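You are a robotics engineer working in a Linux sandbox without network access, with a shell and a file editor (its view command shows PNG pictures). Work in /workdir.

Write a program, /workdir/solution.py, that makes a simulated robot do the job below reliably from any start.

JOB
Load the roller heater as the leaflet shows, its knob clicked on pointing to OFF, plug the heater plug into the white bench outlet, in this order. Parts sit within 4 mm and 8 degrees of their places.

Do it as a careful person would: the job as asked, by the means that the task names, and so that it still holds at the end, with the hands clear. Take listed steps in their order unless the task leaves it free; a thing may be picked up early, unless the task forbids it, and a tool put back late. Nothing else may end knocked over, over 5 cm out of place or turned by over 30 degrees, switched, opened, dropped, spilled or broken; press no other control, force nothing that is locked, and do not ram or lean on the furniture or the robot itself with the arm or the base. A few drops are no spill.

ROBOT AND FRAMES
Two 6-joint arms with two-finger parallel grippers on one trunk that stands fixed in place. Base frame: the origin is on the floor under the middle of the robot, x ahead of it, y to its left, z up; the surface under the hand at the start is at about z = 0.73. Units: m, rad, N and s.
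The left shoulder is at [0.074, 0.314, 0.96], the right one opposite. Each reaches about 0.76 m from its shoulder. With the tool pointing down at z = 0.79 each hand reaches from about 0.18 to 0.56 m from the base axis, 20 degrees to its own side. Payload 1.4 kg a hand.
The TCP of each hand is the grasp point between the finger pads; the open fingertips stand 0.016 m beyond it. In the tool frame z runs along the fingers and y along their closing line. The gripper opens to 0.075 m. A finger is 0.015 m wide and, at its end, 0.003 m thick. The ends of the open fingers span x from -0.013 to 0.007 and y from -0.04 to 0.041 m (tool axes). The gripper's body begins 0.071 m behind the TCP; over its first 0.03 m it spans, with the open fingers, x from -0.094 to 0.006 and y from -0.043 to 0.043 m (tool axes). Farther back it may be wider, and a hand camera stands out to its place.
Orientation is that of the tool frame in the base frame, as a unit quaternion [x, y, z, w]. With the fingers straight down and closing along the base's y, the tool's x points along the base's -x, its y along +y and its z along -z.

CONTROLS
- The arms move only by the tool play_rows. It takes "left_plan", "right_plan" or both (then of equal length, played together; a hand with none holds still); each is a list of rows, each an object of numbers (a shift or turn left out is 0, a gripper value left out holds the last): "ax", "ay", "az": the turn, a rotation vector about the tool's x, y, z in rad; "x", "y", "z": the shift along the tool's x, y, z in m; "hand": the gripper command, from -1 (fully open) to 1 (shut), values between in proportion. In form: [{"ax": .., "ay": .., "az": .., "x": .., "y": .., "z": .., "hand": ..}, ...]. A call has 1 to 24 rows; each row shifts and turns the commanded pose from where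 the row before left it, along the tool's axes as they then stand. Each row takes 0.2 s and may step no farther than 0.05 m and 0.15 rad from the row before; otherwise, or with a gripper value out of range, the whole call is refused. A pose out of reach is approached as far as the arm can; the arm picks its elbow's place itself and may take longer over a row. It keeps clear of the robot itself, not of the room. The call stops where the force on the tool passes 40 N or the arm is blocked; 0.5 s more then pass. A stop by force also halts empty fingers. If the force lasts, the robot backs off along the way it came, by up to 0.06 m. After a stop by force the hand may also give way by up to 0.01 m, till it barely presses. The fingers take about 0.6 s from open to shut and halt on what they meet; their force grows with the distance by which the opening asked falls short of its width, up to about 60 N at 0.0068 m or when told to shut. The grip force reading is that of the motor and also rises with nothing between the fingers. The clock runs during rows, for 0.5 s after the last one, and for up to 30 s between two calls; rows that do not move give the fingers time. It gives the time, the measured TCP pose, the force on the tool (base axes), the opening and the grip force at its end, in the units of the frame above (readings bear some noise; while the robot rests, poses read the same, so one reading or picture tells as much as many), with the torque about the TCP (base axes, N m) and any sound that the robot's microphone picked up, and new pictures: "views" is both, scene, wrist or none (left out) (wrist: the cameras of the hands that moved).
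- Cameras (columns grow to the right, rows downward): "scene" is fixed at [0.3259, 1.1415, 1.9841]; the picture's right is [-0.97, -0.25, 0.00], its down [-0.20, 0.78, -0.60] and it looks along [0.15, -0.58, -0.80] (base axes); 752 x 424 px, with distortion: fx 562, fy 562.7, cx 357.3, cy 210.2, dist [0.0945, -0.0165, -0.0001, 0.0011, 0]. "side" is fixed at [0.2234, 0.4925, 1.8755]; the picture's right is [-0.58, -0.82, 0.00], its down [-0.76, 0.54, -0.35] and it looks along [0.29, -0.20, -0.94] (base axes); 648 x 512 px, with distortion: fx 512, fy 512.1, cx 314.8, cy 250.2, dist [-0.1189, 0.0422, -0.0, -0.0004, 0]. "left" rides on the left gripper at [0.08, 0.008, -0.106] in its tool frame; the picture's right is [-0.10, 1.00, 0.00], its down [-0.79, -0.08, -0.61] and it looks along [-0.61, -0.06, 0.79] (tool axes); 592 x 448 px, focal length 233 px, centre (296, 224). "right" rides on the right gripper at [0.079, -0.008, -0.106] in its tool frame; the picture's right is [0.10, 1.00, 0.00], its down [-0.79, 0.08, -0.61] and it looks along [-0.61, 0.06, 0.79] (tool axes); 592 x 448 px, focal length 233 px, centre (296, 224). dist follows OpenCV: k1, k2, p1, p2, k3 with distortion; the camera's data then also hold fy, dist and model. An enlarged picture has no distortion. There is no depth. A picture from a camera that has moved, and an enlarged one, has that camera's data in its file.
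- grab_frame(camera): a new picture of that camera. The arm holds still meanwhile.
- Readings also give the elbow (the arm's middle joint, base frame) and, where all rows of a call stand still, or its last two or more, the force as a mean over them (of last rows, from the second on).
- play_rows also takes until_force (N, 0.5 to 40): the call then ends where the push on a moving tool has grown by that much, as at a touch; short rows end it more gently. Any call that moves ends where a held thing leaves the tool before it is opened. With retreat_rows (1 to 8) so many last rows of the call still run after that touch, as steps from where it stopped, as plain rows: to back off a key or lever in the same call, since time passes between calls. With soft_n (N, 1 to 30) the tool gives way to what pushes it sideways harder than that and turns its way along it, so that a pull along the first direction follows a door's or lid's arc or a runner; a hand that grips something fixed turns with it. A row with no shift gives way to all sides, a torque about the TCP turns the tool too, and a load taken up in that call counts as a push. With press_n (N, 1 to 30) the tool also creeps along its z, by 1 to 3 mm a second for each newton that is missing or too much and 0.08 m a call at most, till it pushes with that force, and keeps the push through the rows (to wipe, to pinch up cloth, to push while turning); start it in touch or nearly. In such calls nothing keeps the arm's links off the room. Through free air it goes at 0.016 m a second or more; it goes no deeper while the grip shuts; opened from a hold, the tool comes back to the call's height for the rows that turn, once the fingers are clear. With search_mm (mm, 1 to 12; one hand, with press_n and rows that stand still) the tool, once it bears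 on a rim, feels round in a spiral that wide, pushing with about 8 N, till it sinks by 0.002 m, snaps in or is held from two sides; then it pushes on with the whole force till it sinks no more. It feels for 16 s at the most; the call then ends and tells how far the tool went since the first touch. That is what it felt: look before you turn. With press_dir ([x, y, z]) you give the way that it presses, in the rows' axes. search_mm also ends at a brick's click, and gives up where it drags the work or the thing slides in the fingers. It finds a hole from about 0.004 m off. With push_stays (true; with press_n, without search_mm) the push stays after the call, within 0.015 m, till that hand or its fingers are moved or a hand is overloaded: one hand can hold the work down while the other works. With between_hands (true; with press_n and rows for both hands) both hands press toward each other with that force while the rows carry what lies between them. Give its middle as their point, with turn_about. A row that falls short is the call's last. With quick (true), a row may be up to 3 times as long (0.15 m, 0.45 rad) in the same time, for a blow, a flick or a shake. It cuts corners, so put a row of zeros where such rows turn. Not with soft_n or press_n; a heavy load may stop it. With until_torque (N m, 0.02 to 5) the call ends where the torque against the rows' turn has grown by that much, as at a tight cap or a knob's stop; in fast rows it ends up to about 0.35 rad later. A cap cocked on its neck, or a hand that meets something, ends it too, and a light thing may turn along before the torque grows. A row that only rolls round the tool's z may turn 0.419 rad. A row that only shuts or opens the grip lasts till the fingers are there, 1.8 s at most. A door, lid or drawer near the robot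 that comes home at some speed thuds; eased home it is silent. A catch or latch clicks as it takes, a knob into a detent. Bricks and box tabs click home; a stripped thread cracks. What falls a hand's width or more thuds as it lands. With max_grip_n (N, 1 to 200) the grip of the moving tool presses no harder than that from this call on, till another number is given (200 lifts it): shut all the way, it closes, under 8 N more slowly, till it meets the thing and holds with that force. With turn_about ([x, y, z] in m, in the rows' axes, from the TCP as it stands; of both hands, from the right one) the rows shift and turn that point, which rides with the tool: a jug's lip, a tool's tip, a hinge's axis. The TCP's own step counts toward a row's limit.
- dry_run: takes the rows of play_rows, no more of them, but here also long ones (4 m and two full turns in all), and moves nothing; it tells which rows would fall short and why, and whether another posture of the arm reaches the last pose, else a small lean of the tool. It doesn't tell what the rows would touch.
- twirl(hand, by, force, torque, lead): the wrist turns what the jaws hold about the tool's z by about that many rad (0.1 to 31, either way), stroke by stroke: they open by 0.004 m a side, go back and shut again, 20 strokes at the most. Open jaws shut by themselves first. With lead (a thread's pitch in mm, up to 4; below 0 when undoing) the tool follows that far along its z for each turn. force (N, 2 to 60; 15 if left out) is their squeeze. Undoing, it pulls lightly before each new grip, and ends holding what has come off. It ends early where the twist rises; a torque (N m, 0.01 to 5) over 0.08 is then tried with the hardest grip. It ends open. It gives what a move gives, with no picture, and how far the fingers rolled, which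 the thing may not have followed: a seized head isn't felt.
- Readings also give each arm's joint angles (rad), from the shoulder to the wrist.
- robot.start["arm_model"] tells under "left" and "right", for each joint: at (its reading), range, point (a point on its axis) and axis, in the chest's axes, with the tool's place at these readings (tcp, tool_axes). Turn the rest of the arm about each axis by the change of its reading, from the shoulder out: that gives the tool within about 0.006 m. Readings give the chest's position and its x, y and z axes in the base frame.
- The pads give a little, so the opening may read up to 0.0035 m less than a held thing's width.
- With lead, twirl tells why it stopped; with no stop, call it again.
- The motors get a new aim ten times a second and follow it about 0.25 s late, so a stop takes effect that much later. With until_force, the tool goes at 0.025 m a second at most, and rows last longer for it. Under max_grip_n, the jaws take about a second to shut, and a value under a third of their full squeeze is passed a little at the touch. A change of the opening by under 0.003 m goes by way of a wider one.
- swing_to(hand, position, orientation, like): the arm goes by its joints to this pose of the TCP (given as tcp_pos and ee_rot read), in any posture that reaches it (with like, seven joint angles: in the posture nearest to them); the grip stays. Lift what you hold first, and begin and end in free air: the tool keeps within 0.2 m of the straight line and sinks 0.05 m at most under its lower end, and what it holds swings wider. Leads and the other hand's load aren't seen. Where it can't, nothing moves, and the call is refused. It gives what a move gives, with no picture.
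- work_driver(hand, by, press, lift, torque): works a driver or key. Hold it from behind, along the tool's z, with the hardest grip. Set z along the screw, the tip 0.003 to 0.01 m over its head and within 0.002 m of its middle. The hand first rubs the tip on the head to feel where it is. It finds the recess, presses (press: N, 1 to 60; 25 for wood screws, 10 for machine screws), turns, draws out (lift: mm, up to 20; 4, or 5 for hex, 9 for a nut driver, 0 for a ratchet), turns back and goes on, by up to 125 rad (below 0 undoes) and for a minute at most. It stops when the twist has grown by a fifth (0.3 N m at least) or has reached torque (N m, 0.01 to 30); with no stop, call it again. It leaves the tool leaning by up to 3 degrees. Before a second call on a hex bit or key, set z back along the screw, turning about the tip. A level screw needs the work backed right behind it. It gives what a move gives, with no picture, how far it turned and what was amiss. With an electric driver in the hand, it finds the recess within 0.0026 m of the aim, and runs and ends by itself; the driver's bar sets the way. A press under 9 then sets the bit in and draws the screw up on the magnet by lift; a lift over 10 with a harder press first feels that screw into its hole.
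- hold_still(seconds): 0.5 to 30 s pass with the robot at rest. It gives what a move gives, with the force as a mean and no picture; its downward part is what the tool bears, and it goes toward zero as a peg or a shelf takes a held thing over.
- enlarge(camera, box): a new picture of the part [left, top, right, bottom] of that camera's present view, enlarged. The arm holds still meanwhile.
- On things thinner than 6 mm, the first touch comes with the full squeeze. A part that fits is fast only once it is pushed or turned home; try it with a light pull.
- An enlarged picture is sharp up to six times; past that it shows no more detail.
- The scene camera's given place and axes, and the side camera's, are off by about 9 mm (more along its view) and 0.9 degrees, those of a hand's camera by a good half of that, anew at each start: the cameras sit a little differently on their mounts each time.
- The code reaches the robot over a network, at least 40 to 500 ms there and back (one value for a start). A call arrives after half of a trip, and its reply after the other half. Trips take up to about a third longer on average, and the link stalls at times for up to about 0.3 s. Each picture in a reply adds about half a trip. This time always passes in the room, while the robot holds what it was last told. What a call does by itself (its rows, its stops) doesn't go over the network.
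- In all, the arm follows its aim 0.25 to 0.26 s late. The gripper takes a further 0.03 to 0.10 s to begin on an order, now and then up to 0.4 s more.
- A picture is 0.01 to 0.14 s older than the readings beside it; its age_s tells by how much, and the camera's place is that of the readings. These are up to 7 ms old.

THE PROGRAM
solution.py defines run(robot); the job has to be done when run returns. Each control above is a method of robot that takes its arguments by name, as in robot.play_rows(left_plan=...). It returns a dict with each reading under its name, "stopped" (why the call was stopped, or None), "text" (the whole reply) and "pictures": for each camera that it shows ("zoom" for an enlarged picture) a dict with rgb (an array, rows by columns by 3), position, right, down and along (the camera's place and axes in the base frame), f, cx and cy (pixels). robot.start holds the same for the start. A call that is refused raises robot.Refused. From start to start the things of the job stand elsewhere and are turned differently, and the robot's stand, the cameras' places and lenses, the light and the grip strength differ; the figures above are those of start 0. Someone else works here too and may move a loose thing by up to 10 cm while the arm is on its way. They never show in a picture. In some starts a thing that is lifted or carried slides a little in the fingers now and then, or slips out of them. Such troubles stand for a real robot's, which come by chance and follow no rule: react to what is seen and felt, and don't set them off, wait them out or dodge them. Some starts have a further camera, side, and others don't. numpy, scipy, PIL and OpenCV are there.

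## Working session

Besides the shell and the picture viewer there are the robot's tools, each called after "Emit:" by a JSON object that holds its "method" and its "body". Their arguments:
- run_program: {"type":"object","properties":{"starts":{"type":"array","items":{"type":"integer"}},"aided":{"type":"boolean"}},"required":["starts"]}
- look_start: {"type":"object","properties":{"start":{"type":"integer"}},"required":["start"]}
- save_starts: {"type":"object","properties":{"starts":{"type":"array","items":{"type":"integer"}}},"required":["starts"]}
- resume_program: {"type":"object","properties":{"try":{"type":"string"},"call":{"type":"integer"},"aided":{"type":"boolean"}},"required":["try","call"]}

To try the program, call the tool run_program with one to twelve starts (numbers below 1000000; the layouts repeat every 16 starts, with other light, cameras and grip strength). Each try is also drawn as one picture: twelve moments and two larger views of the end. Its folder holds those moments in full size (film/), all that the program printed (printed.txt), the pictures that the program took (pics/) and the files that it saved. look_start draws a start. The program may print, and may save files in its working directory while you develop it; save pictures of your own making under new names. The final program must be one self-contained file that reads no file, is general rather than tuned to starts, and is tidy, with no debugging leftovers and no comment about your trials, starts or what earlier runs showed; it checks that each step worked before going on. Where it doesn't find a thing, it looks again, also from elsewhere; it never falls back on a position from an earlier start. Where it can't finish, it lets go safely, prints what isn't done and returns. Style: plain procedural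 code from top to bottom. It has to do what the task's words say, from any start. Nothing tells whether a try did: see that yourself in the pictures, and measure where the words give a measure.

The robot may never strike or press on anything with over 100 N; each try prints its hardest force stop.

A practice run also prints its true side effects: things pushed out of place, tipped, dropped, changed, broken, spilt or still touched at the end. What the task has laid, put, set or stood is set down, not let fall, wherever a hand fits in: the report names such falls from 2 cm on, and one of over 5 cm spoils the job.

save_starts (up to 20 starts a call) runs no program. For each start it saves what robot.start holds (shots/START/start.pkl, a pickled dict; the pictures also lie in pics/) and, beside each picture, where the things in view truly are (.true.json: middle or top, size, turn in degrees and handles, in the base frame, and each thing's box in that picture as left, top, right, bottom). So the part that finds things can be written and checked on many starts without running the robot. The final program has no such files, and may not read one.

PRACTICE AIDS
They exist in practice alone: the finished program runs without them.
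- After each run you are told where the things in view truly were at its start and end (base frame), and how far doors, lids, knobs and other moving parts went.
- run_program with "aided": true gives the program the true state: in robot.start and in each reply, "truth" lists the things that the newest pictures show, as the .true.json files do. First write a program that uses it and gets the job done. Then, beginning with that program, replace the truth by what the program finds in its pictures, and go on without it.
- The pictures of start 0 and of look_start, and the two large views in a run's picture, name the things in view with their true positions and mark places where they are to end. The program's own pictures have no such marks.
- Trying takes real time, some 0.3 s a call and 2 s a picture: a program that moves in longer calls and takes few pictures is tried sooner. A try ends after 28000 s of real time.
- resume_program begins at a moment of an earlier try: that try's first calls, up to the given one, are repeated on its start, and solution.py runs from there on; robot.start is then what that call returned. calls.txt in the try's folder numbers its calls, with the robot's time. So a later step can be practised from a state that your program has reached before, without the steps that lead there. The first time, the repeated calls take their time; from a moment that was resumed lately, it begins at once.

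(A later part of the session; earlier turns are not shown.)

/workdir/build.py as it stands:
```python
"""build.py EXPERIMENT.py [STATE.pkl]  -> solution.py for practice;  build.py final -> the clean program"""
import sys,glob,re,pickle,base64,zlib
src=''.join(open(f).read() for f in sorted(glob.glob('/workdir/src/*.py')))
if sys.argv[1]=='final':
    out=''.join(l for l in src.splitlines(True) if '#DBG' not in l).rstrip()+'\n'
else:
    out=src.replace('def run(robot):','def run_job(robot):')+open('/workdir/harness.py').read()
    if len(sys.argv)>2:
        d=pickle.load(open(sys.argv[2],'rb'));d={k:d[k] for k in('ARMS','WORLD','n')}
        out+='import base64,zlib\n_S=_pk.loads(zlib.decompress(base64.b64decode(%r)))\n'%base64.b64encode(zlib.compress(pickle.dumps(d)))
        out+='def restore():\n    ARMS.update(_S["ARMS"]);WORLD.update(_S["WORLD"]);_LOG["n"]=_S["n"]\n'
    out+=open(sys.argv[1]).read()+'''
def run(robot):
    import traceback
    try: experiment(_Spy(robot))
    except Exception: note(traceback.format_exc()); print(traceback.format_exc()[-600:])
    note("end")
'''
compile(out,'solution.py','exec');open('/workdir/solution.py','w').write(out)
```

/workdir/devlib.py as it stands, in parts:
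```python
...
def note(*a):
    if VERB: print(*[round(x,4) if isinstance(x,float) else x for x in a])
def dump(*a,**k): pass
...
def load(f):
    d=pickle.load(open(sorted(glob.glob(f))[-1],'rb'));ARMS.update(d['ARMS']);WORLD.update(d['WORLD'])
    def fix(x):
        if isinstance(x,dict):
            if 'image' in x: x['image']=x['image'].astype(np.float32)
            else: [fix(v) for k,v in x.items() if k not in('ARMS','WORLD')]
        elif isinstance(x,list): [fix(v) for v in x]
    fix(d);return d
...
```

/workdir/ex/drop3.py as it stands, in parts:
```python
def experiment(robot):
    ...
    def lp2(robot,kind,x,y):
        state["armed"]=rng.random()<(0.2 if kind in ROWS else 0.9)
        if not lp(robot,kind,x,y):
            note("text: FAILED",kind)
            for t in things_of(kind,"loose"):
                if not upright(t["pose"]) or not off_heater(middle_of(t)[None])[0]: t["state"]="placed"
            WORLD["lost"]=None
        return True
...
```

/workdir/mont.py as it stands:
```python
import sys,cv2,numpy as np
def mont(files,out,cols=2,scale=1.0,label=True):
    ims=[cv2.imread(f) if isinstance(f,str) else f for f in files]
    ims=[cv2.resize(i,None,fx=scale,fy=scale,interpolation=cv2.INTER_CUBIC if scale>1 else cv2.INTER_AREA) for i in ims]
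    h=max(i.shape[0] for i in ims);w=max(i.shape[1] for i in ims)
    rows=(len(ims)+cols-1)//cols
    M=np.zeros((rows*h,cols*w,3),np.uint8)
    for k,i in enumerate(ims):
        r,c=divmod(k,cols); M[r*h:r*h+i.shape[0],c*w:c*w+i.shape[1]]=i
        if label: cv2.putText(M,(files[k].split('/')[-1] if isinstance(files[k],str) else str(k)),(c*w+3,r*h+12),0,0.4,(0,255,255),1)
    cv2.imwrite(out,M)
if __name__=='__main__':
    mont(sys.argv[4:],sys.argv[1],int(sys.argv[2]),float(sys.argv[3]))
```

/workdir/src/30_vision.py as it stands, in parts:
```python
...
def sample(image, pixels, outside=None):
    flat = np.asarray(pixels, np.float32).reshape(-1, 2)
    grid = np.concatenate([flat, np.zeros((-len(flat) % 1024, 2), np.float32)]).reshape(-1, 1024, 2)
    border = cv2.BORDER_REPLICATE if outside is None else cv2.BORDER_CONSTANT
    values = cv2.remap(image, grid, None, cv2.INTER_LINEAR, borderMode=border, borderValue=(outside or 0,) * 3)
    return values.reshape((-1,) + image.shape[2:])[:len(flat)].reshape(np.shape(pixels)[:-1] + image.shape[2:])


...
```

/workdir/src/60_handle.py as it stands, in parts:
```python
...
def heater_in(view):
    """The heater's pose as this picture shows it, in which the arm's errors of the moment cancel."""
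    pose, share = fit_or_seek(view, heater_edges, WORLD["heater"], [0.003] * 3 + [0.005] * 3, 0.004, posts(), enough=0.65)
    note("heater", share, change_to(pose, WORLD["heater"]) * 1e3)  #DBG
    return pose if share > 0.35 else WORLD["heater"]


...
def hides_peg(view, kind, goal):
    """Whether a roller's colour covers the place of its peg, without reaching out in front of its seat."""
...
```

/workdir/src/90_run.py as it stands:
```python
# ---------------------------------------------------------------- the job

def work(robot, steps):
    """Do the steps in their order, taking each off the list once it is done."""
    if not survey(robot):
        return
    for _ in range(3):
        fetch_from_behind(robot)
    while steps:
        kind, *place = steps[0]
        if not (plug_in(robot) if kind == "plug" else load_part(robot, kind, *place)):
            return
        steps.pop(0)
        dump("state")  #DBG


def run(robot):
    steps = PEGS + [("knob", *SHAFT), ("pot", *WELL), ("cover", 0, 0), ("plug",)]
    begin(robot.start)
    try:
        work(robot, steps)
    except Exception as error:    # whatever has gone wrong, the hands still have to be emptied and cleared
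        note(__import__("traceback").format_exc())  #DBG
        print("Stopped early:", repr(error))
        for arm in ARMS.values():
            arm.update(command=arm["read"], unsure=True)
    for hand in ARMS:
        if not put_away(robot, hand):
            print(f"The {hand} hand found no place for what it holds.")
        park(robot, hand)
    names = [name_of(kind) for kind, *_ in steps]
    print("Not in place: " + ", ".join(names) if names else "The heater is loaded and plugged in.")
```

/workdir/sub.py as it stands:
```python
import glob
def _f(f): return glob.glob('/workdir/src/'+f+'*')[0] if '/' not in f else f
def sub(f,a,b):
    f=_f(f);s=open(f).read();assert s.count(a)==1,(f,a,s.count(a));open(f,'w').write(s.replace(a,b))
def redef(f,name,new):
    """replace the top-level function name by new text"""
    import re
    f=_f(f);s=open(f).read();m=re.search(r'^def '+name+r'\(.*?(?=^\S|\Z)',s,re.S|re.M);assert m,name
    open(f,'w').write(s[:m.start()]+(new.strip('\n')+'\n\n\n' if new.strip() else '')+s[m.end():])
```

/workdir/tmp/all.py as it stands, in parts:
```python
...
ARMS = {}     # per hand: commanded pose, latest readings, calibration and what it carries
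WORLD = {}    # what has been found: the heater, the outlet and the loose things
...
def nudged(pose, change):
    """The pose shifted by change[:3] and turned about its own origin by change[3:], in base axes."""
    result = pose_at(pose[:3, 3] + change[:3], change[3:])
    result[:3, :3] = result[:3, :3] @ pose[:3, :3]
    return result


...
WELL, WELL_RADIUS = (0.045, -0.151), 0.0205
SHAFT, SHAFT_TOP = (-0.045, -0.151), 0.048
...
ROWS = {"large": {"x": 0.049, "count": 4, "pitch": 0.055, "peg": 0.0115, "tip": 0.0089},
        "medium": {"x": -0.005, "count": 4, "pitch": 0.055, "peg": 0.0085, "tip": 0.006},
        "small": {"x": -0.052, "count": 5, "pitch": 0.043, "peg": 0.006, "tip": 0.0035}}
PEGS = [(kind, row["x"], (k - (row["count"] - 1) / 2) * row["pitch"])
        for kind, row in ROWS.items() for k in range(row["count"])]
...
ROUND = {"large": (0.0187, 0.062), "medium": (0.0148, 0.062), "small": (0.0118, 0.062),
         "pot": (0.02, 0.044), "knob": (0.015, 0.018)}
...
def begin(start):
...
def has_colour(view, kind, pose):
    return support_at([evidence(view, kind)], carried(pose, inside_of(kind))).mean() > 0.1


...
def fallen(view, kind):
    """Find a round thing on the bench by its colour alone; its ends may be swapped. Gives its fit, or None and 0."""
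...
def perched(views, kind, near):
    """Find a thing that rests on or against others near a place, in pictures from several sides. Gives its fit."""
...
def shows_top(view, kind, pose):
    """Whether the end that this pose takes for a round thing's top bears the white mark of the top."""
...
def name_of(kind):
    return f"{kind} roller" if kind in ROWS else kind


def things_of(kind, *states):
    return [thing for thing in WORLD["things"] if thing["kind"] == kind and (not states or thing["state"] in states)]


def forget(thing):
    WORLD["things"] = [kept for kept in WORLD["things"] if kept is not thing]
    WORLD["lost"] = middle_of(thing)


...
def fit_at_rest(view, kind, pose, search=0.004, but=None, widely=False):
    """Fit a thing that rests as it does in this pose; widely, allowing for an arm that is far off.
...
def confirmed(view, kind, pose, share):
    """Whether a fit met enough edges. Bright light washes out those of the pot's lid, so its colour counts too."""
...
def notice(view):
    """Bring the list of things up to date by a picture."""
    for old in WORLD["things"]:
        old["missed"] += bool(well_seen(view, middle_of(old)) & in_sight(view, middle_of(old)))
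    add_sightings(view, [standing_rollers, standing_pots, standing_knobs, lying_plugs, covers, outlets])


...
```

```bash
cd /workdir && python - <<'E'
from sub import *
sub('30','np.zeros((-len(flat) % 1024, 2), np.float32)','np.zeros((1024 - len(flat) % 1024, 2), np.float32)')
open('/workdir/src/90_run.py','w').write('''# ---------------------------------------------------------------- the job

def carry_out(step, robot, *details):
    """Do a step; if it breaks off on an error, begin it anew from where the arms are. Tells whether it worked."""
    for _ in range(3):
        try:
            return step(robot, *details)
        except Exception as error:
            note(__import__("traceback").format_exc())  #DBG
            print("A step broke off:", repr(error))
            for arm in ARMS.values():
                arm.update(command=arm["read"], unsure=True)
    return False


def run(robot):
    parts = PEGS + [("knob", *SHAFT), ("pot", *WELL), ("cover", 0, 0)]
    begin(robot.start)
    if carry_out(survey, robot):
        for _ in range(3):
            carry_out(fetch_from_behind, robot)
        while parts and carry_out(load_part, robot, *parts[0]):
            parts.pop(0)
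            dump("state")  #DBG
    plugged_in = not parts and carry_out(plug_in, robot)
    for hand in ARMS:
        if not carry_out(put_away, robot, hand):
            print(f"The {hand} hand found no place for what it holds.")
        carry_out(park, robot, hand)
    if plugged_in:
        print("The heater is loaded and plugged in.")
    else:
        print("Not in place:", ", ".join([name_of(kind) for kind, _, _ in parts] + ["plug"]))
''')
E
sed -n 1,241p src/30_vision.py | sed -n 36,241p; sed -n 293,330p src/30_vision.py
```

```text
def mask_hand(view, tool, gap):
    for sign in (-1, 1):
        for part in (FINGER[:2], FINGER[1:]):
            mask_off(view, carried(tool, [(x, sign * (gap / 2 + y), z + 0.0015) for z, back, thick in part
                                          for x in (back, 0.0075) for y in (-0.0015, thick + 0.0015)]))
    wide = max(gap / 2 + 0.03, 0.048)
    mask_off(view, carried(tool, np.transpose(combinations((-0.094, 0.008), (-wide, wide), (-0.055, -0.1)))))


def view_from(hand, picture, read, gap):
    """A hand camera's picture with the camera's true pose, and the hand masked off."""
    tool = true_pose(hand, read)
    view = {"hand": hand, "read": read, "tool": tool, "f": picture["f"],
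            "centre": np.array([picture["cx"], picture["cy"]]) - 0.5,
            "pose": tool @ camera_mount(hand, ARMS[hand]["errors"]),
            "image": cv2.GaussianBlur(picture["rgb"].astype(np.float32), (0, 0), 0.7),
            "mask": np.pad(np.zeros(np.array(picture["rgb"].shape[:2]) - 6, np.uint8), 3, constant_values=255)}
    mask_hand(view, tool, gap)
    return view


def camera_mount(hand, errors):
    return ARMS[hand]["mount"] @ pose_at(errors[12:15], errors[15:18])


def given_pose(picture):
    axes = Rotation.from_matrix(np.transpose([picture["right"], picture["down"], picture["along"]]))
    return pose_at(picture["position"], axes.as_rotvec())


def look(robot, hand, around=None, radius=0.06):
    """A new picture of the hand's camera with the arm at rest, enlarged on a place if one is given."""
    arm = ARMS[hand]
    take_readings(robot.hold_still(seconds=0.6))
    whole, box = np.array(arm["picture size"]), None
    if around is not None:
        local = carried(inverse(tool_of(hand) @ camera_mount(hand, arm["errors"])), around)
        depth = max(local[2], 0.03)
        zoom = min(whole[1] / (2 * arm["f"] * radius / depth), 6)
        size = np.round(whole / zoom)
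        corner = np.round(np.clip(local[:2] / depth * arm["f"] + (whole - size) / 2, 0, whole - size))
        box = [int(v) for v in (*corner, *(corner + size))] if zoom > 1.15 else None
    for _ in range(3):
        reply = robot.enlarge(camera=hand, box=box) if box else robot.grab_frame(camera=hand)
        picture = reply["pictures"]["zoom" if box else hand]
        crept = np.linalg.norm(picture["position"] - (arm["raw"] @ arm["mount"])[:3, 3])
        if crept < 0.003:
            break
        note("crept", crept)  #DBG
        take_readings(robot.hold_still(seconds=0.5))
    return view_from(hand, picture, arm["read"], arm["gap"])


def recalibrated(view):
    """An earlier picture with the camera's pose by the present calibration."""
    tool = true_pose(view["hand"], view["read"])
    return dict(view, tool=tool, pose=tool @ camera_mount(view["hand"], ARMS[view["hand"]]["errors"]))


def level_grid(low, high, z, cell):
    """Points of a level plane, in rows along x and columns along y."""
    xs, ys = np.arange(low[0], high[0], cell), np.arange(low[1], high[1], cell)
    return np.stack(np.broadcast_arrays(xs[:, None], ys[None, :], z), -1)


def laid_flat(view, grid):
    """The picture's colours at the points of a grid, and where the grid is in sight."""
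    pixels = project(view, grid)
    return sample(view["image"], pixels), sample(view["mask"], pixels, outside=255) == 0


def disc(radius, cell, hole=-1.0):
    """A filter that averages over a disc or a ring."""
    span = np.arange(-int(radius / cell) - 1, int(radius / cell) + 2) * cell
    distance = np.hypot(span[:, None], span[None, :])
    weights = np.clip((radius - distance) / cell + 0.5, 0, 1) * np.clip((distance - hole) / cell + 0.5, 0, 1)
    return (weights / weights.sum()).astype(np.float32)


def averaged(image, kernel):
    return cv2.filter2D(image.astype(np.float32), -1, kernel, borderType=cv2.BORDER_CONSTANT)


def peaks(score, least, apart):
    """Cells of the highest scores, at least so many cells apart, best first."""
    score = np.array(score, np.float32)
    found = []
    while score.max() > least and len(found) < 30:
        cell = np.unravel_index(score.argmax(), score.shape)
        found.append(cell)
        cv2.circle(score, (int(cell[1]), int(cell[0])), int(apart), -1e9, -1)
    return found


# ---------------------------------------------------------------- fitting a model's edges to pictures
# A model is a function of the eye's place that gives the edges seen from there, one row for each sample:
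# point, direction along the edge, outward direction, and +1 if it is brighter outside, -1 if darker, else 0.

def edges(points, along, outward, contrast=0):
    points = np.atleast_2d(points)
    return np.hstack([points, np.broadcast_to(along, points.shape), np.broadcast_to(outward, points.shape),
                      np.full((len(points), 1), contrast)])


def line(start, end, outward, count, contrast=0):
    start, end = np.array(start, float), np.array(end, float)
    points = start + (end - start) * ((np.arange(count) + 0.5) / count)[:, None]
    return edges(points, unit(end - start), np.array(outward, float), contrast)


def ring(centre, radius, count, contrast=0):
    angles = (np.arange(count) + 0.5) * 2 * np.pi / count
    outward = np.stack([np.cos(angles), np.sin(angles), 0 * angles], 1)
    return edges(centre + radius * outward, outward[:, [1, 0, 2]] * [-1, 1, 0], outward, contrast)


def rectangle(x0, x1, y0, y1, z, corner, counts, contrast=0):
    return np.vstack([line([x, y0 + corner, z], [x, y1 - corner, z], [sign, 0, 0], counts[0], contrast)
                      for x, sign in ((x0, -1), (x1, 1))] +
                     [line([x0 + corner, y, z], [x1 - corner, y, z], [0, sign, 0], counts[1], contrast)
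                      for y, sign in ((y0, -1), (y1, 1))])


def flanks(x, y, radius, z0, z1, eye, count, contrast=0):
    """The two outlines of an upright cylinder."""
    toward = np.arctan2(eye[1] - y, eye[0] - x)
    spread = np.arccos(min(radius / max(np.hypot(eye[0] - x, eye[1] - y), 1e-6), 1))
    sides = [np.array([np.cos(angle), np.sin(angle), 0]) for angle in (toward - spread, toward + spread)]
    return np.vstack([line(radius * side + [x, y, z0], radius * side + [x, y, z1], side, count, contrast)
                      for side in sides])


def box_outline(centre, half, rounding, eye, count, contrast=0):
    """The outline of a box with rounded edges."""
    inner, rows = np.array(half) - rounding, [np.zeros((0, 10))]
    for along, a, b in ((0, 1, 2), (1, 2, 0), (2, 0, 1)):
        for signs in ((-1, -1), (-1, 1), (1, -1), (1, 1)):
            middle = np.array(centre, float)
            middle[[a, b]] += inner[[a, b]] * signs
            sight = eye - middle
            spread = np.arccos(min(rounding / max(np.hypot(sight[a], sight[b]), 1e-6), 1))
            for angle in np.arctan2(sight[b], sight[a]) + np.array([-spread, spread]):
                if np.cos(angle) * signs[0] > 0 and np.sin(angle) * signs[1] > 0:
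                    outward, end = np.cos(angle) * AXES[a] + np.sin(angle) * AXES[b], inner[along] * AXES[along]
                    start = middle + rounding * outward
                    rows.append(line(start - end, start + end, outward, count[along], contrast))
    return np.vstack(rows)


def facing(rows, eye):
    return ((eye - rows[:, :3]) * rows[:, 6:9]).sum(1) > 0


def behind_box(rows, eye, centre, half):
    sight = np.linspace(0.0005, 0.15, 100)[:, None, None] * unit(eye - rows[:, :3]) + rows[:, :3]
    return (np.abs(sight - centre) < half).all(2).any(0)


def behind_posts(points, eye, posts):
    """Which points are hidden by upright cylinders (x, y, radius, foot, top) that they are no part of."""
    if len(posts) == 0:
        return np.zeros(len(points), bool)
    x, y, radius, foot, top = np.asarray(posts, float).T
    dx, dy, dz = (eye - points).T[:, :, None]
    px, py, pz = points[:, 0, None] - x, points[:, 1, None] - y, points[:, 2, None]
    a, b, squared = dx * dx + dy * dy + 1e-12, px * dx + py * dy, px * px + py * py
    root = np.sqrt(np.maximum(b * b - a * (squared - (radius + 0.0005) ** 2), 0))
    dz = np.where(np.abs(dz) < 1e-6, 1e-6, dz)
    at_foot, at_top = (foot - pz) / dz, (top + 0.0005 - pz) / dz
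    enters = np.maximum(np.maximum((-b - root) / a, np.minimum(at_foot, at_top)), 0)
    leaves = np.minimum(np.minimum((-b + root) / a, np.maximum(at_foot, at_top)), 1)
    own = (squared < (radius + 0.0015) ** 2) & (pz > foot - 0.001) & (pz < top + 0.001)
    own &= (squared > (radius - 0.0015) ** 2) | (pz > top - 0.001)
    return ((leaves > enters) & ~own).any(1)


def edges_in(view, model, pose, posts=()):
    """A model's visible edges: their rows, pixels and outward normals in the picture."""
    eye = view["pose"][:3, 3]
    rows = model(carried(inverse(pose), eye))
    points = carried(pose, rows[:, :3])
    seen = in_sight(view, points) & ~behind_posts(points, eye, posts)
    rows, points = rows[seen], points[seen]
    pixels = project(view, points)
    along, outward = (project(view, points + 1e-4 * rows[:, k:k + 3] @ pose[:3, :3].T) - pixels for k in (3, 6))
    normals = unit(along[:, ::-1] * [-1, 1])
    return rows, pixels, normals * np.where((outward * normals).sum(1) < 0, -1, 1)[:, None]


def nearest_edges(view, pixels, normals, contrast, reach):
    """Along each normal: how many pixels away the best edge within reach lies, and its strength."""
    steps = np.arange(-int(2 * reach) - 3, int(2 * reach) + 4) / 2
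    across = pixels[:, None] + normals[:, None] * steps[None, :, None]
    along = normals[:, None, ::-1] * [-1, 1]
    colours = sum(sample(view["image"], across + k * along) for k in (-1.2, 0, 1.2)) / 3
    slope, steps = (colours[:, 3:] - colours[:, :-3]) / 1.5, (steps[3:] + steps[:-3]) / 2
    strength = np.where(contrast[:, None] * slope.sum(2) < 0, 0, np.linalg.norm(slope, axis=2) / 3 ** 0.5)
    peak = (strength[:, 1:-1] >= strength[:, 2:]) & (strength[:, 1:-1] > strength[:, :-2])
    nearness = np.exp(-0.5 * (steps[1:-1] / (0.7 * reach)) ** 2)
    best = (np.sqrt(np.minimum(strength[:, 1:-1], 40)) * peak * nearness).argmax(1) + 1
    row = np.arange(len(pixels))
    before, top, after = (strength[row, best + k] for k in (-1, 0, 1))
    fraction = np.clip(0.5 * (before - after) / np.minimum(before - 2 * top + after, -1e-6), -1, 1)
    return steps[best] + fraction / 2, top * peak[row, best - 1]


            return second, second_share
    return fitted, share


def swung_onto_edges(view, model, pose, span, rolls=(0.0,), posts=()):
    """Coarse search: swing the model about the camera, by up to span pixels, onto the picture's edges."""
    soft = cv2.GaussianBlur(view["image"], (0, 0), 1.4)
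    gradient = np.dstack([cv2.Sobel(soft, cv2.CV_32F, 1, 0), cv2.Sobel(soft, cv2.CV_32F, 0, 1)]) / 24
    gradient = np.pad(gradient, ((span, span), (span, span), (0, 0)))
    steps = np.arange(0, 2 * span + 1, 2)
    eye = pose_at(view["pose"][:3, 3])
    best, best_score = pose, -1
    for roll in rolls:
        rolled = eye @ pose_at(turn=roll * unit(pose[:3, 3] - eye[:3, 3])) @ inverse(eye) @ pose
        rows, pixels, normals = edges_in(view, model, rolled, posts)
        if len(rows) < 6:
            continue
        score = np.zeros((len(steps), len(steps)))
        for (column, row), (nx, ny), contrast in zip(np.round(pixels).astype(int), normals, rows[:, 9]):
            patch = gradient[row:row + 2 * span + 1:2, column:column + 2 * span + 1:2]
            across, along = patch[..., :3] * nx + patch[..., 3:] * ny, patch[..., 3:] * nx - patch[..., :3] * ny
            strength = np.maximum((np.abs(across) - np.abs(along)).sum(2), 0)
            score += strength / (strength + 6) * (contrast * across.sum(2) >= 0) / len(rows)
        if score.max() > best_score:
            row, column = np.unravel_index(score.argmax(), score.shape)
            middle = pixels.mean(0)
            swing = np.cross(ray(view, middle), ray(view, middle + steps[[column, row]] - span))
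            best, best_score = eye @ pose_at(turn=swing) @ inverse(eye) @ rolled, score.max()
    return best
```

```bash
cd /workdir && sed -n 232,275p src/42_find.py; sed -n 290,306p src/42_find.py; cat src/80_plug.py
```

```text
def lying_plugs(view):
    """Rough poses of the plug, round pin up, by its black body between the cord and the bright pins."""
    found = []
    for lump in dark_lumps(view, 2 * PLUG[0], 0.012):
        trials = np.array([lump @ pose_at(turn=yaw * UP) @ resting_poses("plug")[0] for yaw in np.arange(0, 360, 5) * DEGREE])
        cord = [(0, 0, 2 * PLUG[2] + z) for z in np.linspace(0.004, 0.02, 5)]
        pins = [(*pin, -z) for pin in [ROUND_PIN] + BLADES for z in np.linspace(0.003, 0.015, 4)]
        black = flat_colours(view, carried(trials, cord), "black")[0].mean(1)
        metal = 1 - sum(flat_colours(view, carried(trials, pins), "black", "bench")).mean(1)
        found.append(("plug", trials[(black + 2 * metal).argmax()]))
    return found


def covers(view):
    """Rough poses of the cover, by its pink handle."""
    grid = bench_grid(view, HANDLE_Z, 0.002, 0.5)
    pink = (flat_colours(view, grid, "medium")[0] > 0.5) & well_seen(view, grid, 1.0)
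    return [("cover", pose_at((*middle, BENCH_Z), np.arctan2(-long[0], long[1]) * UP))
            for middle, long, short in patches_in(pink, grid) if 0.06 < np.linalg.norm(long) < 0.125 and 0.01 < short < 0.07]


def outlets(view):
    """Rough poses of the outlet, by three dark holes in a white plate."""
    cell = 0.001
    rough = bench_grid(view, OUTLET_Z, 0.004)
    white = averaged(flat_colours(view, rough, "white")[0], disc(0.036, 0.004)) * well_seen(view, rough)
    found = []
    for middle in [rough[place] for place in peaks(white, 0.8, 15)[:6]]:
        grid = level_grid(middle - 0.04, middle + 0.04, middle[2], cell)
        light = flat_colours(view, grid, "light")[0]
        dark = np.clip(averaged(light, disc(0.005, cell, 0.0035)) - averaged(light, disc(0.0015, cell)), -1, 0.5)
        trials = [pose_at(turn=yaw * UP) for yaw in np.arange(0, 360, 6) * DEGREE]
        scores = np.array([np.min([np.roll(dark, -np.round(carried(trial, (*hole, 0))[:2] / cell).astype(int), (0, 1))
                                   for hole in [ROUND_PIN] + BLADES], 0)[15:-15, 15:-15] for trial in trials])
        for k in np.argsort(-scores.max((1, 2)))[:1]:
            if scores[k].max() > 0.05:
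                place = grid[15:, 15:][np.unravel_index(scores[k].argmax(), scores[k].shape)]
                found += [("outlet", shifted(trials[(k + third * 20) % 60], place)) for third in range(3)]
    return found


def posts(but=None):
    """The upright round things, as far as they hide others."""
    return [(*thing["pose"][:2, 3], ROUND[thing["kind"]][0], thing["pose"][2, 3],
    return dict(view, image=np.dstack([pink] * 3), mask=view["mask"] * (1 - on_handle))


def fit_cover(view, pose, spread, axes):
    """Fit the cover. If it isn't where expected, its handle is sought first."""
    view, handle, loose = tinted(view), pose @ pose_at(HANDLE_Z * UP), 0.25 * spread[5]
    best, share = fit_or_seek(view, cover_edges, handle, spread, 0.004, (), axes, enough=0)
    if share < 0.9:
        handle = fit_or_seek(dict(view, image=view["image"] / 3), handle_edges, handle, [0.006] * 3 + [0.003, 0.003, loose],
                             0.01, (), enough=0.9)[0]
        for tip, turn in ((0, 0), (0, -loose), (0, loose), (-0.035, 0), (0.035, 0)):
            fitted, met = fit_or_seek(view, cover_edges, handle @ pose_at(turn=(0, tip, turn)), spread, 0.004, (), axes, enough=0)
            if met > max(share + 0.02 + 1.5 * abs(tip), 0.55):
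                best, share = fitted, met
    return best @ pose_at(-HANDLE_Z * UP), share


# ---------------------------------------------------------------- plugging in
# The plug lies with its pins toward the robot, and no grasp that reaches it there can also reach the outlet.
# So one hand lifts it by the pins' end and passes it to the other, which holds it by the cord's end.

def backed(tool, distance):
    return shifted(tool, -distance * tool[..., :3, 2])


def plugging_grasp(hand, plug, offset):
    """The best grasp for plugging in that leaves room for a hand that holds the plug so, and its width.

    After each failed handover it keeps a little farther from that hand's fingers.
    """
    sideways, height = abs(offset[1, 1]) > 0.7, 0.0188 + 0.001 * min(plug.get("offers", 0), 3)
    heading, pitch = combinations((90, 270) if sideways else (0, 180), np.arange(38, 56, 2))
    table = grasp_table((0, 0, height), heading, pitch, 0, 0.0065, 2 * PLUG[0 if sideways else 1], np.abs(pitch - 42) / 20)
    rated = ratings_at(hand, plug, things_of("outlet")[0]["pose"], table["tool"], table["gap"])[1]
    k = (rated[:, 0] - table["dislike"]).argmax()
    return (table["tool"][k], table["width"][k]) if np.isfinite(rated[k, 0]) else (None, None)


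def plug_lifter(plug, pose):
    """The rating and the hand for lifting the plug from this pose so that the other hand can plug it in."""
    for hand in ("right", "left"):
        grasp = best_grasp(hand, plug, pose)
        if np.isfinite(grasp["rating"]) and plugging_grasp(other(hand), plug, inverse(grasp["hold"]))[0] is not None:
            return grasp["rating"], hand
    return -np.inf, None


def meeting_pose(giver, offset, grasp):
    """A pose of the plug in the air at which both hands are at ease, or None."""
    x, y, z = combinations((0.47, 0.52), (-0.08, -0.03, 0.02, 0.07), (0.9, 0.95))
    turns = tool_pose((0, 0, 0), *(angle * DEGREE for angle in combinations(
        np.arange(-90, 91, 10), np.arange(30, 101, 10), np.arange(-110, 111, 10))))
    poses = np.concatenate([shifted(turns, place) for place in np.c_[x, y, z]]) @ offset
    room = np.ones(len(poses))
    for hand, tool in ((other(giver), grasp), (giver, inverse(offset))):
        for distance in (0, 0.08):
            room = np.minimum(room, joint_room(hand, backed(poses @ tool, distance)))
            poses, room = poses[room > 0.03], room[room > 0.03]
            if not len(room):
                return None
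        clear = clearance(poses @ tool, hand_points(hand, 0.045), obstacles())
        room = np.minimum(room, 20 * (clear - 0.015))
    note("meeting", room.max(), poses[room.argmax()][:3, 3], poses[room.argmax()][:3, 2])  #DBG
    return poses[room.argmax()] if room.max() > 0 else None


def reach_for_plug(robot, taker, plug, grasp):
    """Bring the open fingers round the plug in the other hand, by sight. Tells whether they are there."""
    giver, pose = other(taker), plug["pose"]
    way_out = unit(0.5 * pose[:3, 2] - (pose @ grasp)[:3, 2])
    for distance in (0.05, 0.028):
        if not move(robot, taker, shifted(pose @ grasp, distance * way_out), 0.08):
            return False
        view = look(robot, taker, carried(pose, (0, 0, 0.005)), 0.04)
        mask_hand(view, tool_of(giver), ARMS[giver]["gap"])
        pose, share = fit_thing(view, "plug", pose, [0.004] * 3 + [0.02] * 3, 0.005, plug, enough=0.6)
        dump("over", view=view, pose=pose, kind="plug")  #DBG
        note("over", share, change_to(pose, plug["pose"]) * 1e3)  #DBG
        if share < 0.35 or ARMS[giver]["load"] is None:
            return False
    return settle(robot, taker, pose @ grasp, 0.002, 2, way_out)


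def hand_over(robot, giver):
    """Pass the plug to the other hand, or lay it down again if that hand has no way to take it."""
    plug, taker = ARMS[giver]["load"], other(giver)
    grasp, width = plugging_grasp(taker, plug, plug["offset"])
    plug["offers"] = plug.get("offers", 0) + 1
    pose = None if grasp is None else meeting_pose(giver, plug["offset"], grasp)
    if pose is None:
        put_away(robot, giver)
        return
    if not (travel(robot, giver, pose @ inverse(plug["offset"])) and look_at_load(robot, giver, 0.04)
            and travel(robot, taker, backed(plug["pose"] @ grasp, 0.08), width + 0.02)):
        return
    leaving = taker
    if reach_for_plug(robot, taker, plug, grasp) and abs(grip(robot, taker, GRIP_FORCE) - width + 0.0005) < 0.003:
        if ARMS[giver]["load"] is plug:
            ARMS[giver]["load"], ARMS[taker]["load"], leaving = None, plug, giver
            plug.update(offset=inverse(grasp), width=ARMS[taker]["gap"])
    note("taken", leaving, ARMS[taker]["gap"] * 1e3, ARMS[giver]["force"], ARMS[taker]["force"])  #DBG
    set_gap(robot, leaving, width + 0.02)
    move(robot, leaving, backed(tool_of(leaving), 0.08))
    park(robot, leaving)


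def outlet_in(view):
    """The outlet's pose as this picture shows it, or None."""
    outlet = things_of("outlet")[0]
    pose, share = fit_thing(view, "outlet", outlet["pose"], [0.003] * 3 + [0.005, 0.005, 0.02], 0.004, enough=0.6)
    dump("outlet", view=view, pose=pose, kind="outlet")  #DBG
    note("outlet", share, change_to(pose, outlet["pose"]) * 1e3)  #DBG
    return pose if share > 0.5 else None


def push_home(robot, hand):
    """Feel the held plug into the outlet, press it home and let go of it."""
    plug, outlet = ARMS[hand]["load"], things_of("outlet")[0]["pose"]
    grip(robot, hand, 200)
    if not travel(robot, hand, shifted(outlet @ inverse(plug["offset"]), 0.045 * UP)):
        return
    view = look_at_load(robot, hand, 0.066, outlet[:3, 3] + 0.033 * UP)
    seen = None if view is None else outlet_in(view)
    if seen is None:
        return
    tool = seen @ inverse(plug["offset"])
    if not (settle(robot, hand, shifted(tool, (PIN_LENGTH + 0.005) * UP)) and click_in(robot, hand, tool, PIN_LENGTH)):
        move(robot, hand, shifted(tool, 0.045 * UP))
    elif ARMS[hand]["load"] is plug:
        plug.update(pose=seen, state="placed", hand=hand)
        things_of("outlet")[0]["pose"] = seen
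        ARMS[hand]["load"] = None
        set_gap(robot, hand, plug["width"] + 0.016)
        move(robot, hand, backed(tool_of(hand), 0.07), 0.08)


def plugged_in(robot, hand):
    """Look from low down whether the plug's dark body reaches down to the white face of the outlet."""
    expected = things_of("outlet")[0]["pose"]
    foot, face = rectangle(-PLUG[0], PLUG[0], -PLUG[1], PLUG[1], 0.004, 0.005, (8, 8)), ring([0, 0, 0], 0.03, 16)
    for swing in (None, 0, -20):
        view = (look(robot, hand, expected[:3, 3], 0.07) if swing is None
                else look_from(robot, hand, expected[:3, 3], swing, 60, 0.2, 0, 0.07))
        if view is None:
            continue
        outlet, share = fit_or_seek(view, filled_outlet_edges, expected, [0.003] * 3 + [0.01, 0.01, 0.02], 0.004, ())
        front = foot[foot[:, 6:9] @ unit(carried(inverse(outlet), view["pose"][:3, 3])) > 0.4]
        dark, white = (sample(view["image"], project(view, carried(outlet, rows[:, :3]))).mean(1) for rows in (front, face))
        dump("plugged", view=view, pose=outlet, kind="outlet")  #DBG
        note("plugged", share, np.percentile(dark, 80) / np.median(white) if len(dark) else None)  #DBG
        if share > 0.4 and len(dark) and np.percentile(dark, 80) < 0.42 * np.median(white):
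            return True
    return False


def plug_in(robot):
    """Put the plug into the outlet. Tells whether that worked."""
    for _ in range(16):
        holder = next((hand for hand, arm in ARMS.items() if arm["load"] is not None), None)
        if holder is not None:
            by_cord_end = ARMS[holder]["load"]["offset"][2, 2] < 0
            (push_home if by_cord_end else hand_over)(robot, holder)
        elif things_of("plug", "placed"):
            if plugged_in(robot, things_of("plug")[0]["hand"]):
                return True
            forget(things_of("plug")[0])
        elif not (hands_free_and_found(robot, "outlet") and hands_free_and_found(robot, "plug")):
            return False
        else:
            plug = things_of("plug")[0]
            lifter = plug_lifter(plug, plug["pose"])[1]
            if lifter is not None:
                take(robot, lifter, plug)
            elif not relay(robot, plug, None):
                forget(plug)
        dump("state")  #DBG
    return False
```

```bash
cd /workdir && nproc && df -h . | tail -1 && cat > t92.py <<'E'
exec(open('devlib.py').read())
import traceback,random,warnings
VERB=False;cv2.setNumThreads(1)
seed=int(sys.argv[1]);random.seed(seed);rng=np.random.default_rng(seed)
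fs=[f for t in ('hover','search','examine','load','sits') for f in glob.glob(f'runs/0[45][0-9]_*/d*_{t}.pkl')]
t0=time.time();n=0;seen={}
while time.time()-t0<400:
    f=random.choice(fs)
    try: d=load(f)
    except Exception: continue
    if 'edge' not in WORLD: continue
    v=d['view'];v.pop('colours',None);n+=1
    s=random.choice([0,0.3,1,4])
    v['pose']=nudged(v['pose'],rng.normal(size=6)*[.01,.01,.005,.03,.03,.03]*s)
    kind=random.choice(list(ROUND))
    try:
        notice(v)
        if 'pose' in d and 'kind' in d:
            k=d['kind'];p=nudged(d['pose'],rng.normal(size=6)*[.01,.01,.005,.1,.1,.1]*s)
            if random.random()<.2: p[:2,3]=v['pose'][:2,3]
            p2,sh=fit_at_rest(v,k,p,.007,None,True);confirmed(v,k,p2,.4)
            if k in ROUND: shows_top(v,k,p2);has_colour(v,k,p2)
            if k in ROWS: hides_peg(v,k,p2)
            heater_in(v)
        if n%4==0:
            for t in things_of(kind)[:1]: forget(t)
            fallen(v,kind)
        if n%16==0: perched([v,v],random.choice([kind,'cover']),v['pose'][:3,3])
    except Exception as e:
        tb=traceback.format_exc();key=tb[-300:]
        if key not in seen: print(f,tb[-900:])
        seen[key]=1
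print(n,'views',len(seen),'kinds of error')
E
for i in 1 2 3 4; do OMP_NUM_THREADS=1 OPENBLAS_NUM_THREADS=1 python t92.py $i > tmp/fz$i.txt 2>&1 & sleep 1; done; wait; tail -n 30 tmp/fz?.txt
```

```text
2
/dev/vda        252G   47G   35G  58% /
==> tmp/fz1.txt <==
305 views 0 kinds of error

==> tmp/fz2.txt <==
304 views 0 kinds of error

==> tmp/fz3.txt <==
304 views 0 kinds of error

==> tmp/fz4.txt <==
320 views 0 kinds of error
```

```bash
cd /workdir && sed -i 's/0.2 if kind in ROWS else 0.9/0.1 if kind in ROWS else 1.0 if kind=="cover" else 0.4/' ex/drop3.py && python build.py ex/drop3.py
```

```text
(no output)
```

Emit:
{"method": "run_program", "body": {"starts": [544,545,546,547,549,557]}}

```text
start 544: the program ran to its end; ended at 910 s after 480 calls; force stops 0; side effects: none; picture: runs/052_start544/film.png
truly, at the start (base frame, m): large heated roller middle [0.477, 0.337, 0.761], turned -142.0 degrees; large heated roller middle [0.433, 0.075, 0.761], turned -24.0 degrees; large heated roller middle [0.508, 0.097, 0.761], turned -69.0 degrees; large heated roller middle [0.436, -0.225, 0.761], turned 172.0 degrees; medium heated roller middle [0.479, -0.094, 0.761], turned 158.0 degrees; medium heated roller middle [0.441, 0.292, 0.761], turned 103.0 degrees; medium heated roller middle [0.376, 0.279, 0.761], turned 64.0 degrees; medium heated roller middle [0.454, 0.406, 0.761], turned -67.0 degrees; small heated roller middle [0.417, 0.215, 0.761], turned -25.0 degrees; small heated roller middle [0.397, -0.074, 0.761], turned -104.0 degrees; small heated roller middle [0.34, 0.004, 0.761], turned -75.0 degrees; small heated roller middle [0.335, -0.125, 0.761], turned 124.0 degrees; small heated roller middle [0.365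, 0.099, 0.761], turned 174.0 degrees; roller pin pot middle [0.486, 0.692, 0.752], turned 125.0 degrees; clear roller cover middle [0.648, 0.608, 0.779], turned -100.0 degrees; heat knob middle [0.381, 0.443, 0.739], turned 22.0 degrees
truly, at the end (base frame, m): large heated roller middle [0.628, 0.228, 0.803], turned -176.0 degrees; large heated roller middle [0.638, 0.281, 0.803], turned -18.0 degrees; large heated roller middle [0.649, 0.336, 0.803], turned -61.0 degrees; large heated roller middle [0.658, 0.389, 0.803], turned -154.0 degrees; medium heated roller middle [0.605, 0.4, 0.803], turned -159.0 degrees; medium heated roller middle [0.586, 0.292, 0.803], turned 90.0 degrees; medium heated roller middle [0.576, 0.237, 0.803], turned 61.0 degrees; medium heated roller middle [0.596, 0.346, 0.803], turned -90.0 degrees; small heated roller middle [0.529, 0.243, 0.803], turned -17.0 degrees; small heated roller middle [0.552, 0.369, 0.803], turned -68.0 degrees; small heated roller middle [0.545, 0.327, 0.803], turned -38.0 degrees; small heated roller middle [0.56, 0.411, 0.803], turned 176.0 degrees; small heated roller middle [0.537, 0.285, 0.803], turned -163.0 degrees; roller pin pot middle [0.612, 0.161, 0.774], turned 93.0 degrees; clear roller cover middle [0.589, 0.761, 0.779], turned -97.0 degrees; heat knob middle [0.524, 0.177, 0.775], turned -102.0 degrees

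start 545: the program ran to its end; ended at 1383 s after 669 calls; force stops 0; side effects: none; picture: runs/052_start545/film.png
truly, at the start (base frame, m): large heated roller middle [0.33, 0.051, 0.761], turned 64.0 degrees; large heated roller middle [0.377, -0.134, 0.761], turned 84.0 degrees; large heated roller middle [0.713, 0.347, 0.761], turned -116.0 degrees; large heated roller middle [0.297, -0.083, 0.761], turned -55.0 degrees; medium heated roller middle [0.513, -0.08, 0.761], turned -48.0 degrees; medium heated roller middle [0.737, 0.131, 0.761], turned 143.0 degrees; medium heated roller middle [0.447, 0.154, 0.761], turned -94.0 degrees; medium heated roller middle [0.389, 0.265, 0.761], turned -14.0 degrees; small heated roller middle [0.367, 0.118, 0.761], turned 38.0 degrees; small heated roller middle [0.517, 0.13, 0.761], turned 170.0 degrees; small heated roller middle [0.441, 0.387, 0.761], turned 1.0 degrees; small heated roller middle [0.494, 0.025, 0.761], turned -97.0 degrees; small heated roller middle [0.356, 0.313, 0.761], turned 96.0 degrees; roller pin pot middle [0.408, 0.491, 0.752], turned -127.0 degrees; clear roller cover middle [0.621, 0.697, 0.779], turned -93.0 degrees; heat knob middle [0.457, 0.444, 0.739], turned 51.0 degrees
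truly, at the end (base frame, m): large heated roller middle [0.659, 0.461, 0.803], turned -68.0 degrees; large heated roller middle [0.648, 0.407, 0.803], turned 135.0 degrees; large heated roller middle [0.629, 0.299, 0.803], turned -88.0 degrees; large heated roller middle [0.638, 0.352, 0.803], turned -8.0 degrees; medium heated roller middle [0.559, 0.152, 0.744], turned 73.0 degrees; medium heated roller middle [0.585, 0.362, 0.803], turned 146.0 degrees; medium heated roller middle [0.596, 0.416, 0.803], turned -99.0 degrees; medium heated roller middle [0.575, 0.308, 0.803], turned 4.0 degrees; small heated roller middle [0.544, 0.397, 0.803], turned 72.0 degrees; small heated roller middle [0.552, 0.44, 0.803], turned -121.0 degrees; small heated roller middle [0.537, 0.356, 0.803], turned -20.0 degrees; small heated roller middle [0.56, 0.482, 0.803], turned -18.0 degrees; small heated roller middle [0.529, 0.313, 0.803], turned 101.0 degrees; roller pin pot middle [0.612, 0.231, 0.774], turned -144.0 degrees; clear roller cover middle [0.594, 0.388, 0.815], turned -100.0 degrees; heat knob middle [0.524, 0.248, 0.775], turned -101.0 degrees

start 546: the program ran to its end; ended at 1310 s after 655 calls; force stops 0; side effects: none; picture: runs/052_start546/film.png
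truly, at the start (base frame, m): large heated roller middle [0.442, -0.094, 0.761], turned -117.0 degrees; large heated roller middle [0.344, 0.052, 0.761], turned -35.0 degrees; large heated roller middle [0.403, 0.113, 0.761], turned 99.0 degrees; large heated roller middle [0.461, -0.193, 0.761], turned -52.0 degrees; medium heated roller middle [0.359, -0.028, 0.761], turned 80.0 degrees; medium heated roller middle [0.507, -0.013, 0.761], turned 134.0 degrees; medium heated roller middle [0.632, -0.248, 0.761], turned 97.0 degrees; medium heated roller middle [0.395, 0.379, 0.761], turned -28.0 degrees; small heated roller middle [0.413, -0.28, 0.761], turned -171.0 degrees; small heated roller middle [0.34, -0.106, 0.761], turned 141.0 degrees; small heated roller middle [0.354, -0.178, 0.761], turned 53.0 degrees; small heated roller middle [0.431, 0.199, 0.761], turned 62.0 degrees; small heated roller middle [0.305, -0.133, 0.761], turned -156.0 degrees; roller pin pot middle [0.483, 0.654, 0.752], turned -117.0 degrees; clear roller cover middle [0.632, 0.551, 0.779], turned -104.0 degrees; heat knob middle [0.471, 0.447, 0.739], turned 125.0 degrees
truly, at the end (base frame, m): large heated roller middle [0.648, 0.265, 0.803], turned -93.0 degrees; large heated roller middle [0.638, 0.211, 0.803], turned -16.0 degrees; large heated roller middle [0.628, 0.157, 0.803], turned 118.0 degrees; large heated roller middle [0.658, 0.319, 0.803], turned -21.0 degrees; medium heated roller middle [0.586, 0.221, 0.803], turned 111.0 degrees; medium heated roller middle [0.596, 0.275, 0.803], turned 171.0 degrees; medium heated roller middle [0.606, 0.329, 0.803], turned 155.0 degrees; medium heated roller middle [0.576, 0.166, 0.803], turned -61.0 degrees; small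 heated roller middle [0.544, 0.256, 0.803], turned -121.0 degrees; small heated roller middle [0.529, 0.172, 0.803], turned -110.0 degrees; small heated roller middle [0.537, 0.214, 0.803], turned 92.0 degrees; small heated roller middle [0.552, 0.298, 0.803], turned 159.0 degrees; small heated roller middle [0.559, 0.341, 0.803], turned -40.0 degrees; roller pin pot middle [0.65, 0.013, 0.75], turned 66.0 degrees; clear roller cover middle [0.529, 0.397, 0.821], turned -108.0 degrees; heat knob middle [0.524, 0.107, 0.775], turned -101.0 degrees

start 547: the program ran to its end; ended at 1106 s after 574 calls; force stops 0; side effects: none; picture: runs/052_start547/film.png
truly, at the start (base frame, m): large heated roller middle [0.35, 0.126, 0.761], turned -117.0 degrees; large heated roller middle [0.405, 0.067, 0.761], turned 56.0 degrees; large heated roller middle [0.37, 0.195, 0.761], turned 131.0 degrees; large heated roller middle [0.287, -0.008, 0.761], turned 176.0 degrees; medium heated roller middle [0.395, -0.063, 0.761], turned 141.0 degrees; medium heated roller middle [0.379, 0.439, 0.761], turned 35.0 degrees; medium heated roller middle [0.324, -0.092, 0.761], turned -119.0 degrees; medium heated roller middle [0.469, 0.021, 0.761], turned -147.0 degrees; small heated roller middle [0.476, -0.219, 0.761], turned 164.0 degrees; small heated roller middle [0.335, 0.039, 0.761], turned 67.0 degrees; small heated roller middle [0.344, 0.261, 0.761], turned 77.0 degrees; small heated roller middle [0.264, 0.054, 0.761], turned -21.0 degrees; small heated roller middle [0.428, -0.007, 0.761], turned -108.0 degrees; roller pin pot middle [0.423, 0.714, 0.752], turned -158.0 degrees; clear roller cover middle [0.576, 0.754, 0.779], turned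 135.0 degrees; heat knob middle [0.523, 0.553, 0.739], turned -62.0 degrees
truly, at the end (base frame, m): large heated roller middle [0.603, 0.317, 0.803], turned -44.0 degrees; large heated roller middle [0.613, 0.371, 0.803], turned 134.0 degrees; large heated roller middle [0.593, 0.263, 0.803], turned 159.0 degrees; large heated roller middle [0.622, 0.426, 0.803], turned -78.0 degrees; medium heated roller middle [0.56, 0.381, 0.803], turned 170.0 degrees; medium heated roller middle [0.541, 0.273, 0.803], turned 14.0 degrees; medium heated roller middle [0.57, 0.435, 0.803], turned -70.0 degrees; medium heated roller middle [0.55, 0.326, 0.803], turned -158.0 degrees; small heated roller middle [0.524, 0.447, 0.803], turned -156.0 degrees; small heated roller middle [0.501, 0.32, 0.803], turned 95.0 degrees; small heated roller middle [0.493, 0.277, 0.803], turned 107.0 degrees; small heated roller middle [0.508, 0.362, 0.803], turned 40.0 degrees; small heated roller middle [0.517, 0.405, 0.803], turned -80.0 degrees; roller pin pot middle [0.576, 0.196, 0.774], turned 161.0 degrees; clear roller cover middle [0.559, 0.352, 0.815], turned 80.0 degrees; heat knob middle [0.544, 0.408, 0.781], turned 116.0 degrees

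start 549: the program ran to its end; ended at 838 s after 490 calls; force stops 0; side effects: none; picture: runs/052_start549/film.png
truly, at the start (base frame, m): large heated roller middle [0.381, 0.25, 0.761], turned -34.0 degrees; large heated roller middle [0.412, -0.173, 0.761], turned -62.0 degrees; large heated roller middle [0.719, 0.15, 0.761], turned -103.0 degrees; large heated roller middle [0.362, -0.049, 0.761], turned -24.0 degrees; medium heated roller middle [0.494, 0.031, 0.761], turned -172.0 degrees; medium heated roller middle [0.44, 0.309, 0.761], turned -7.0 degrees; medium heated roller middle [0.289, 0.129, 0.761], turned -162.0 degrees; medium heated roller middle [0.4, 0.028, 0.761], turned -22.0 degrees; small heated roller middle [0.394, 0.352, 0.761], turned 170.0 degrees; small heated roller middle [0.47, -0.259, 0.761], turned 161.0 degrees; small heated roller middle [0.357, 0.19, 0.761], turned 43.0 degrees; small heated roller middle [0.321, -0.172, 0.761], turned -38.0 degrees; small heated roller middle [0.564, -0.257, 0.761], turned -40.0 degrees; roller pin pot middle [0.498, 0.527, 0.752], turned 145.0 degrees; clear roller cover middle [0.607, 0.651, 0.779], turned 132.0 degrees; heat knob middle [0.454, 0.449, 0.739], turned -20.0 degrees
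truly, at the end (base frame, m): large heated roller middle [0.593, 0.192, 0.803], turned -21.0 degrees; large heated roller middle [0.613, 0.301, 0.803], turned 37.0 degrees; large heated roller middle [0.622, 0.355, 0.803], turned -124.0 degrees; large heated roller middle [0.603, 0.246, 0.803], turned 14.0 degrees; medium heated roller middle [0.57, 0.364, 0.803], turned -150.0 degrees; medium heated roller middle [0.54, 0.202, 0.803], turned -13.0 degrees; medium heated roller middle [0.55, 0.256, 0.803], turned -107.0 degrees; medium heated roller middle [0.56, 0.31, 0.803], turned 11.0 degrees; small heated roller middle [0.494, 0.207, 0.803], turned 153.0 degrees; small heated roller middle [0.517, 0.334, 0.803], turned -154.0 degrees; small heated roller middle [0.501, 0.249, 0.803], turned 41.0 degrees; small heated roller middle [0.508, 0.291, 0.803], turned 11.0 degrees; small heated roller middle [0.524, 0.376, 0.803], turned 26.0 degrees; roller pin pot middle [0.577, 0.125, 0.774], turned 127.0 degrees; clear roller cover middle [0.559, 0.282, 0.815], turned 80.0 degrees; heat knob middle [0.488, 0.142, 0.775], turned -101.0 degrees

start 557: the program ran to its end; ended at 993 s after 622 calls; force stops 0; side effects: none; picture: runs/052_start557/film.png
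truly, at the start (base frame, m): large heated roller middle [0.399, -0.228, 0.761], turned 25.0 degrees; large heated roller middle [0.277, 0.124, 0.761], turned 84.0 degrees; large heated roller middle [0.368, 0.398, 0.761], turned 83.0 degrees; large heated roller middle [0.324, -0.054, 0.761], turned 33.0 degrees; medium heated roller middle [0.346, 0.102, 0.761], turned 68.0 degrees; medium heated roller middle [0.351, 0.01, 0.761], turned -66.0 degrees; medium heated roller middle [0.254, -0.023, 0.761], turned 68.0 degrees; medium heated roller middle [0.318, 0.328, 0.761], turned 161.0 degrees; small heated roller middle [0.44, 0.042, 0.761], turned 75.0 degrees; small heated roller middle [0.397, -0.06, 0.761], turned 16.0 degrees; small heated roller middle [0.318, -0.168, 0.761], turned -160.0 degrees; small heated roller middle [0.295, 0.051, 0.761], turned -148.0 degrees; small heated roller middle [0.523, -0.19, 0.761], turned -30.0 degrees; roller pin pot middle [0.391, 0.48, 0.752], turned -175.0 degrees; clear roller cover middle [0.577, 0.608, 0.779], turned -100.0 degrees; heat knob middle [0.407, 0.743, 0.739], turned -56.0 degrees
truly, at the end (base frame, m): large heated roller middle [0.587, 0.39, 0.803], turned 141.0 degrees; large heated roller middle [0.568, 0.281, 0.803], turned 167.0 degrees; large heated roller middle [0.558, 0.228, 0.803], turned 54.0 degrees; large heated roller middle [0.577, 0.336, 0.803], turned 145.0 degrees; medium heated roller middle [0.514, 0.292, 0.803], turned 99.0 degrees; medium heated roller middle [0.525, 0.346, 0.803], turned -25.0 degrees; medium heated roller middle [0.534, 0.4, 0.803], turned 130.0 degrees; medium heated roller middle [0.504, 0.237, 0.803], turned -168.0 degrees; small heated roller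 middle [0.458, 0.243, 0.803], turned -71.0 degrees; small heated roller middle [0.473, 0.327, 0.803], turned 57.0 degrees; small heated roller middle [0.481, 0.37, 0.803], turned -99.0 degrees; small heated roller middle [0.466, 0.284, 0.803], turned -108.0 degrees; small heated roller middle [0.489, 0.412, 0.803], turned 1.0 degrees; roller pin pot middle [0.541, 0.161, 0.774], turned 165.0 degrees; clear roller cover middle [0.561, 0.415, 0.826], turned -107.0 degrees; heat knob middle [0.453, 0.177, 0.775], turned -100.0 degrees
```

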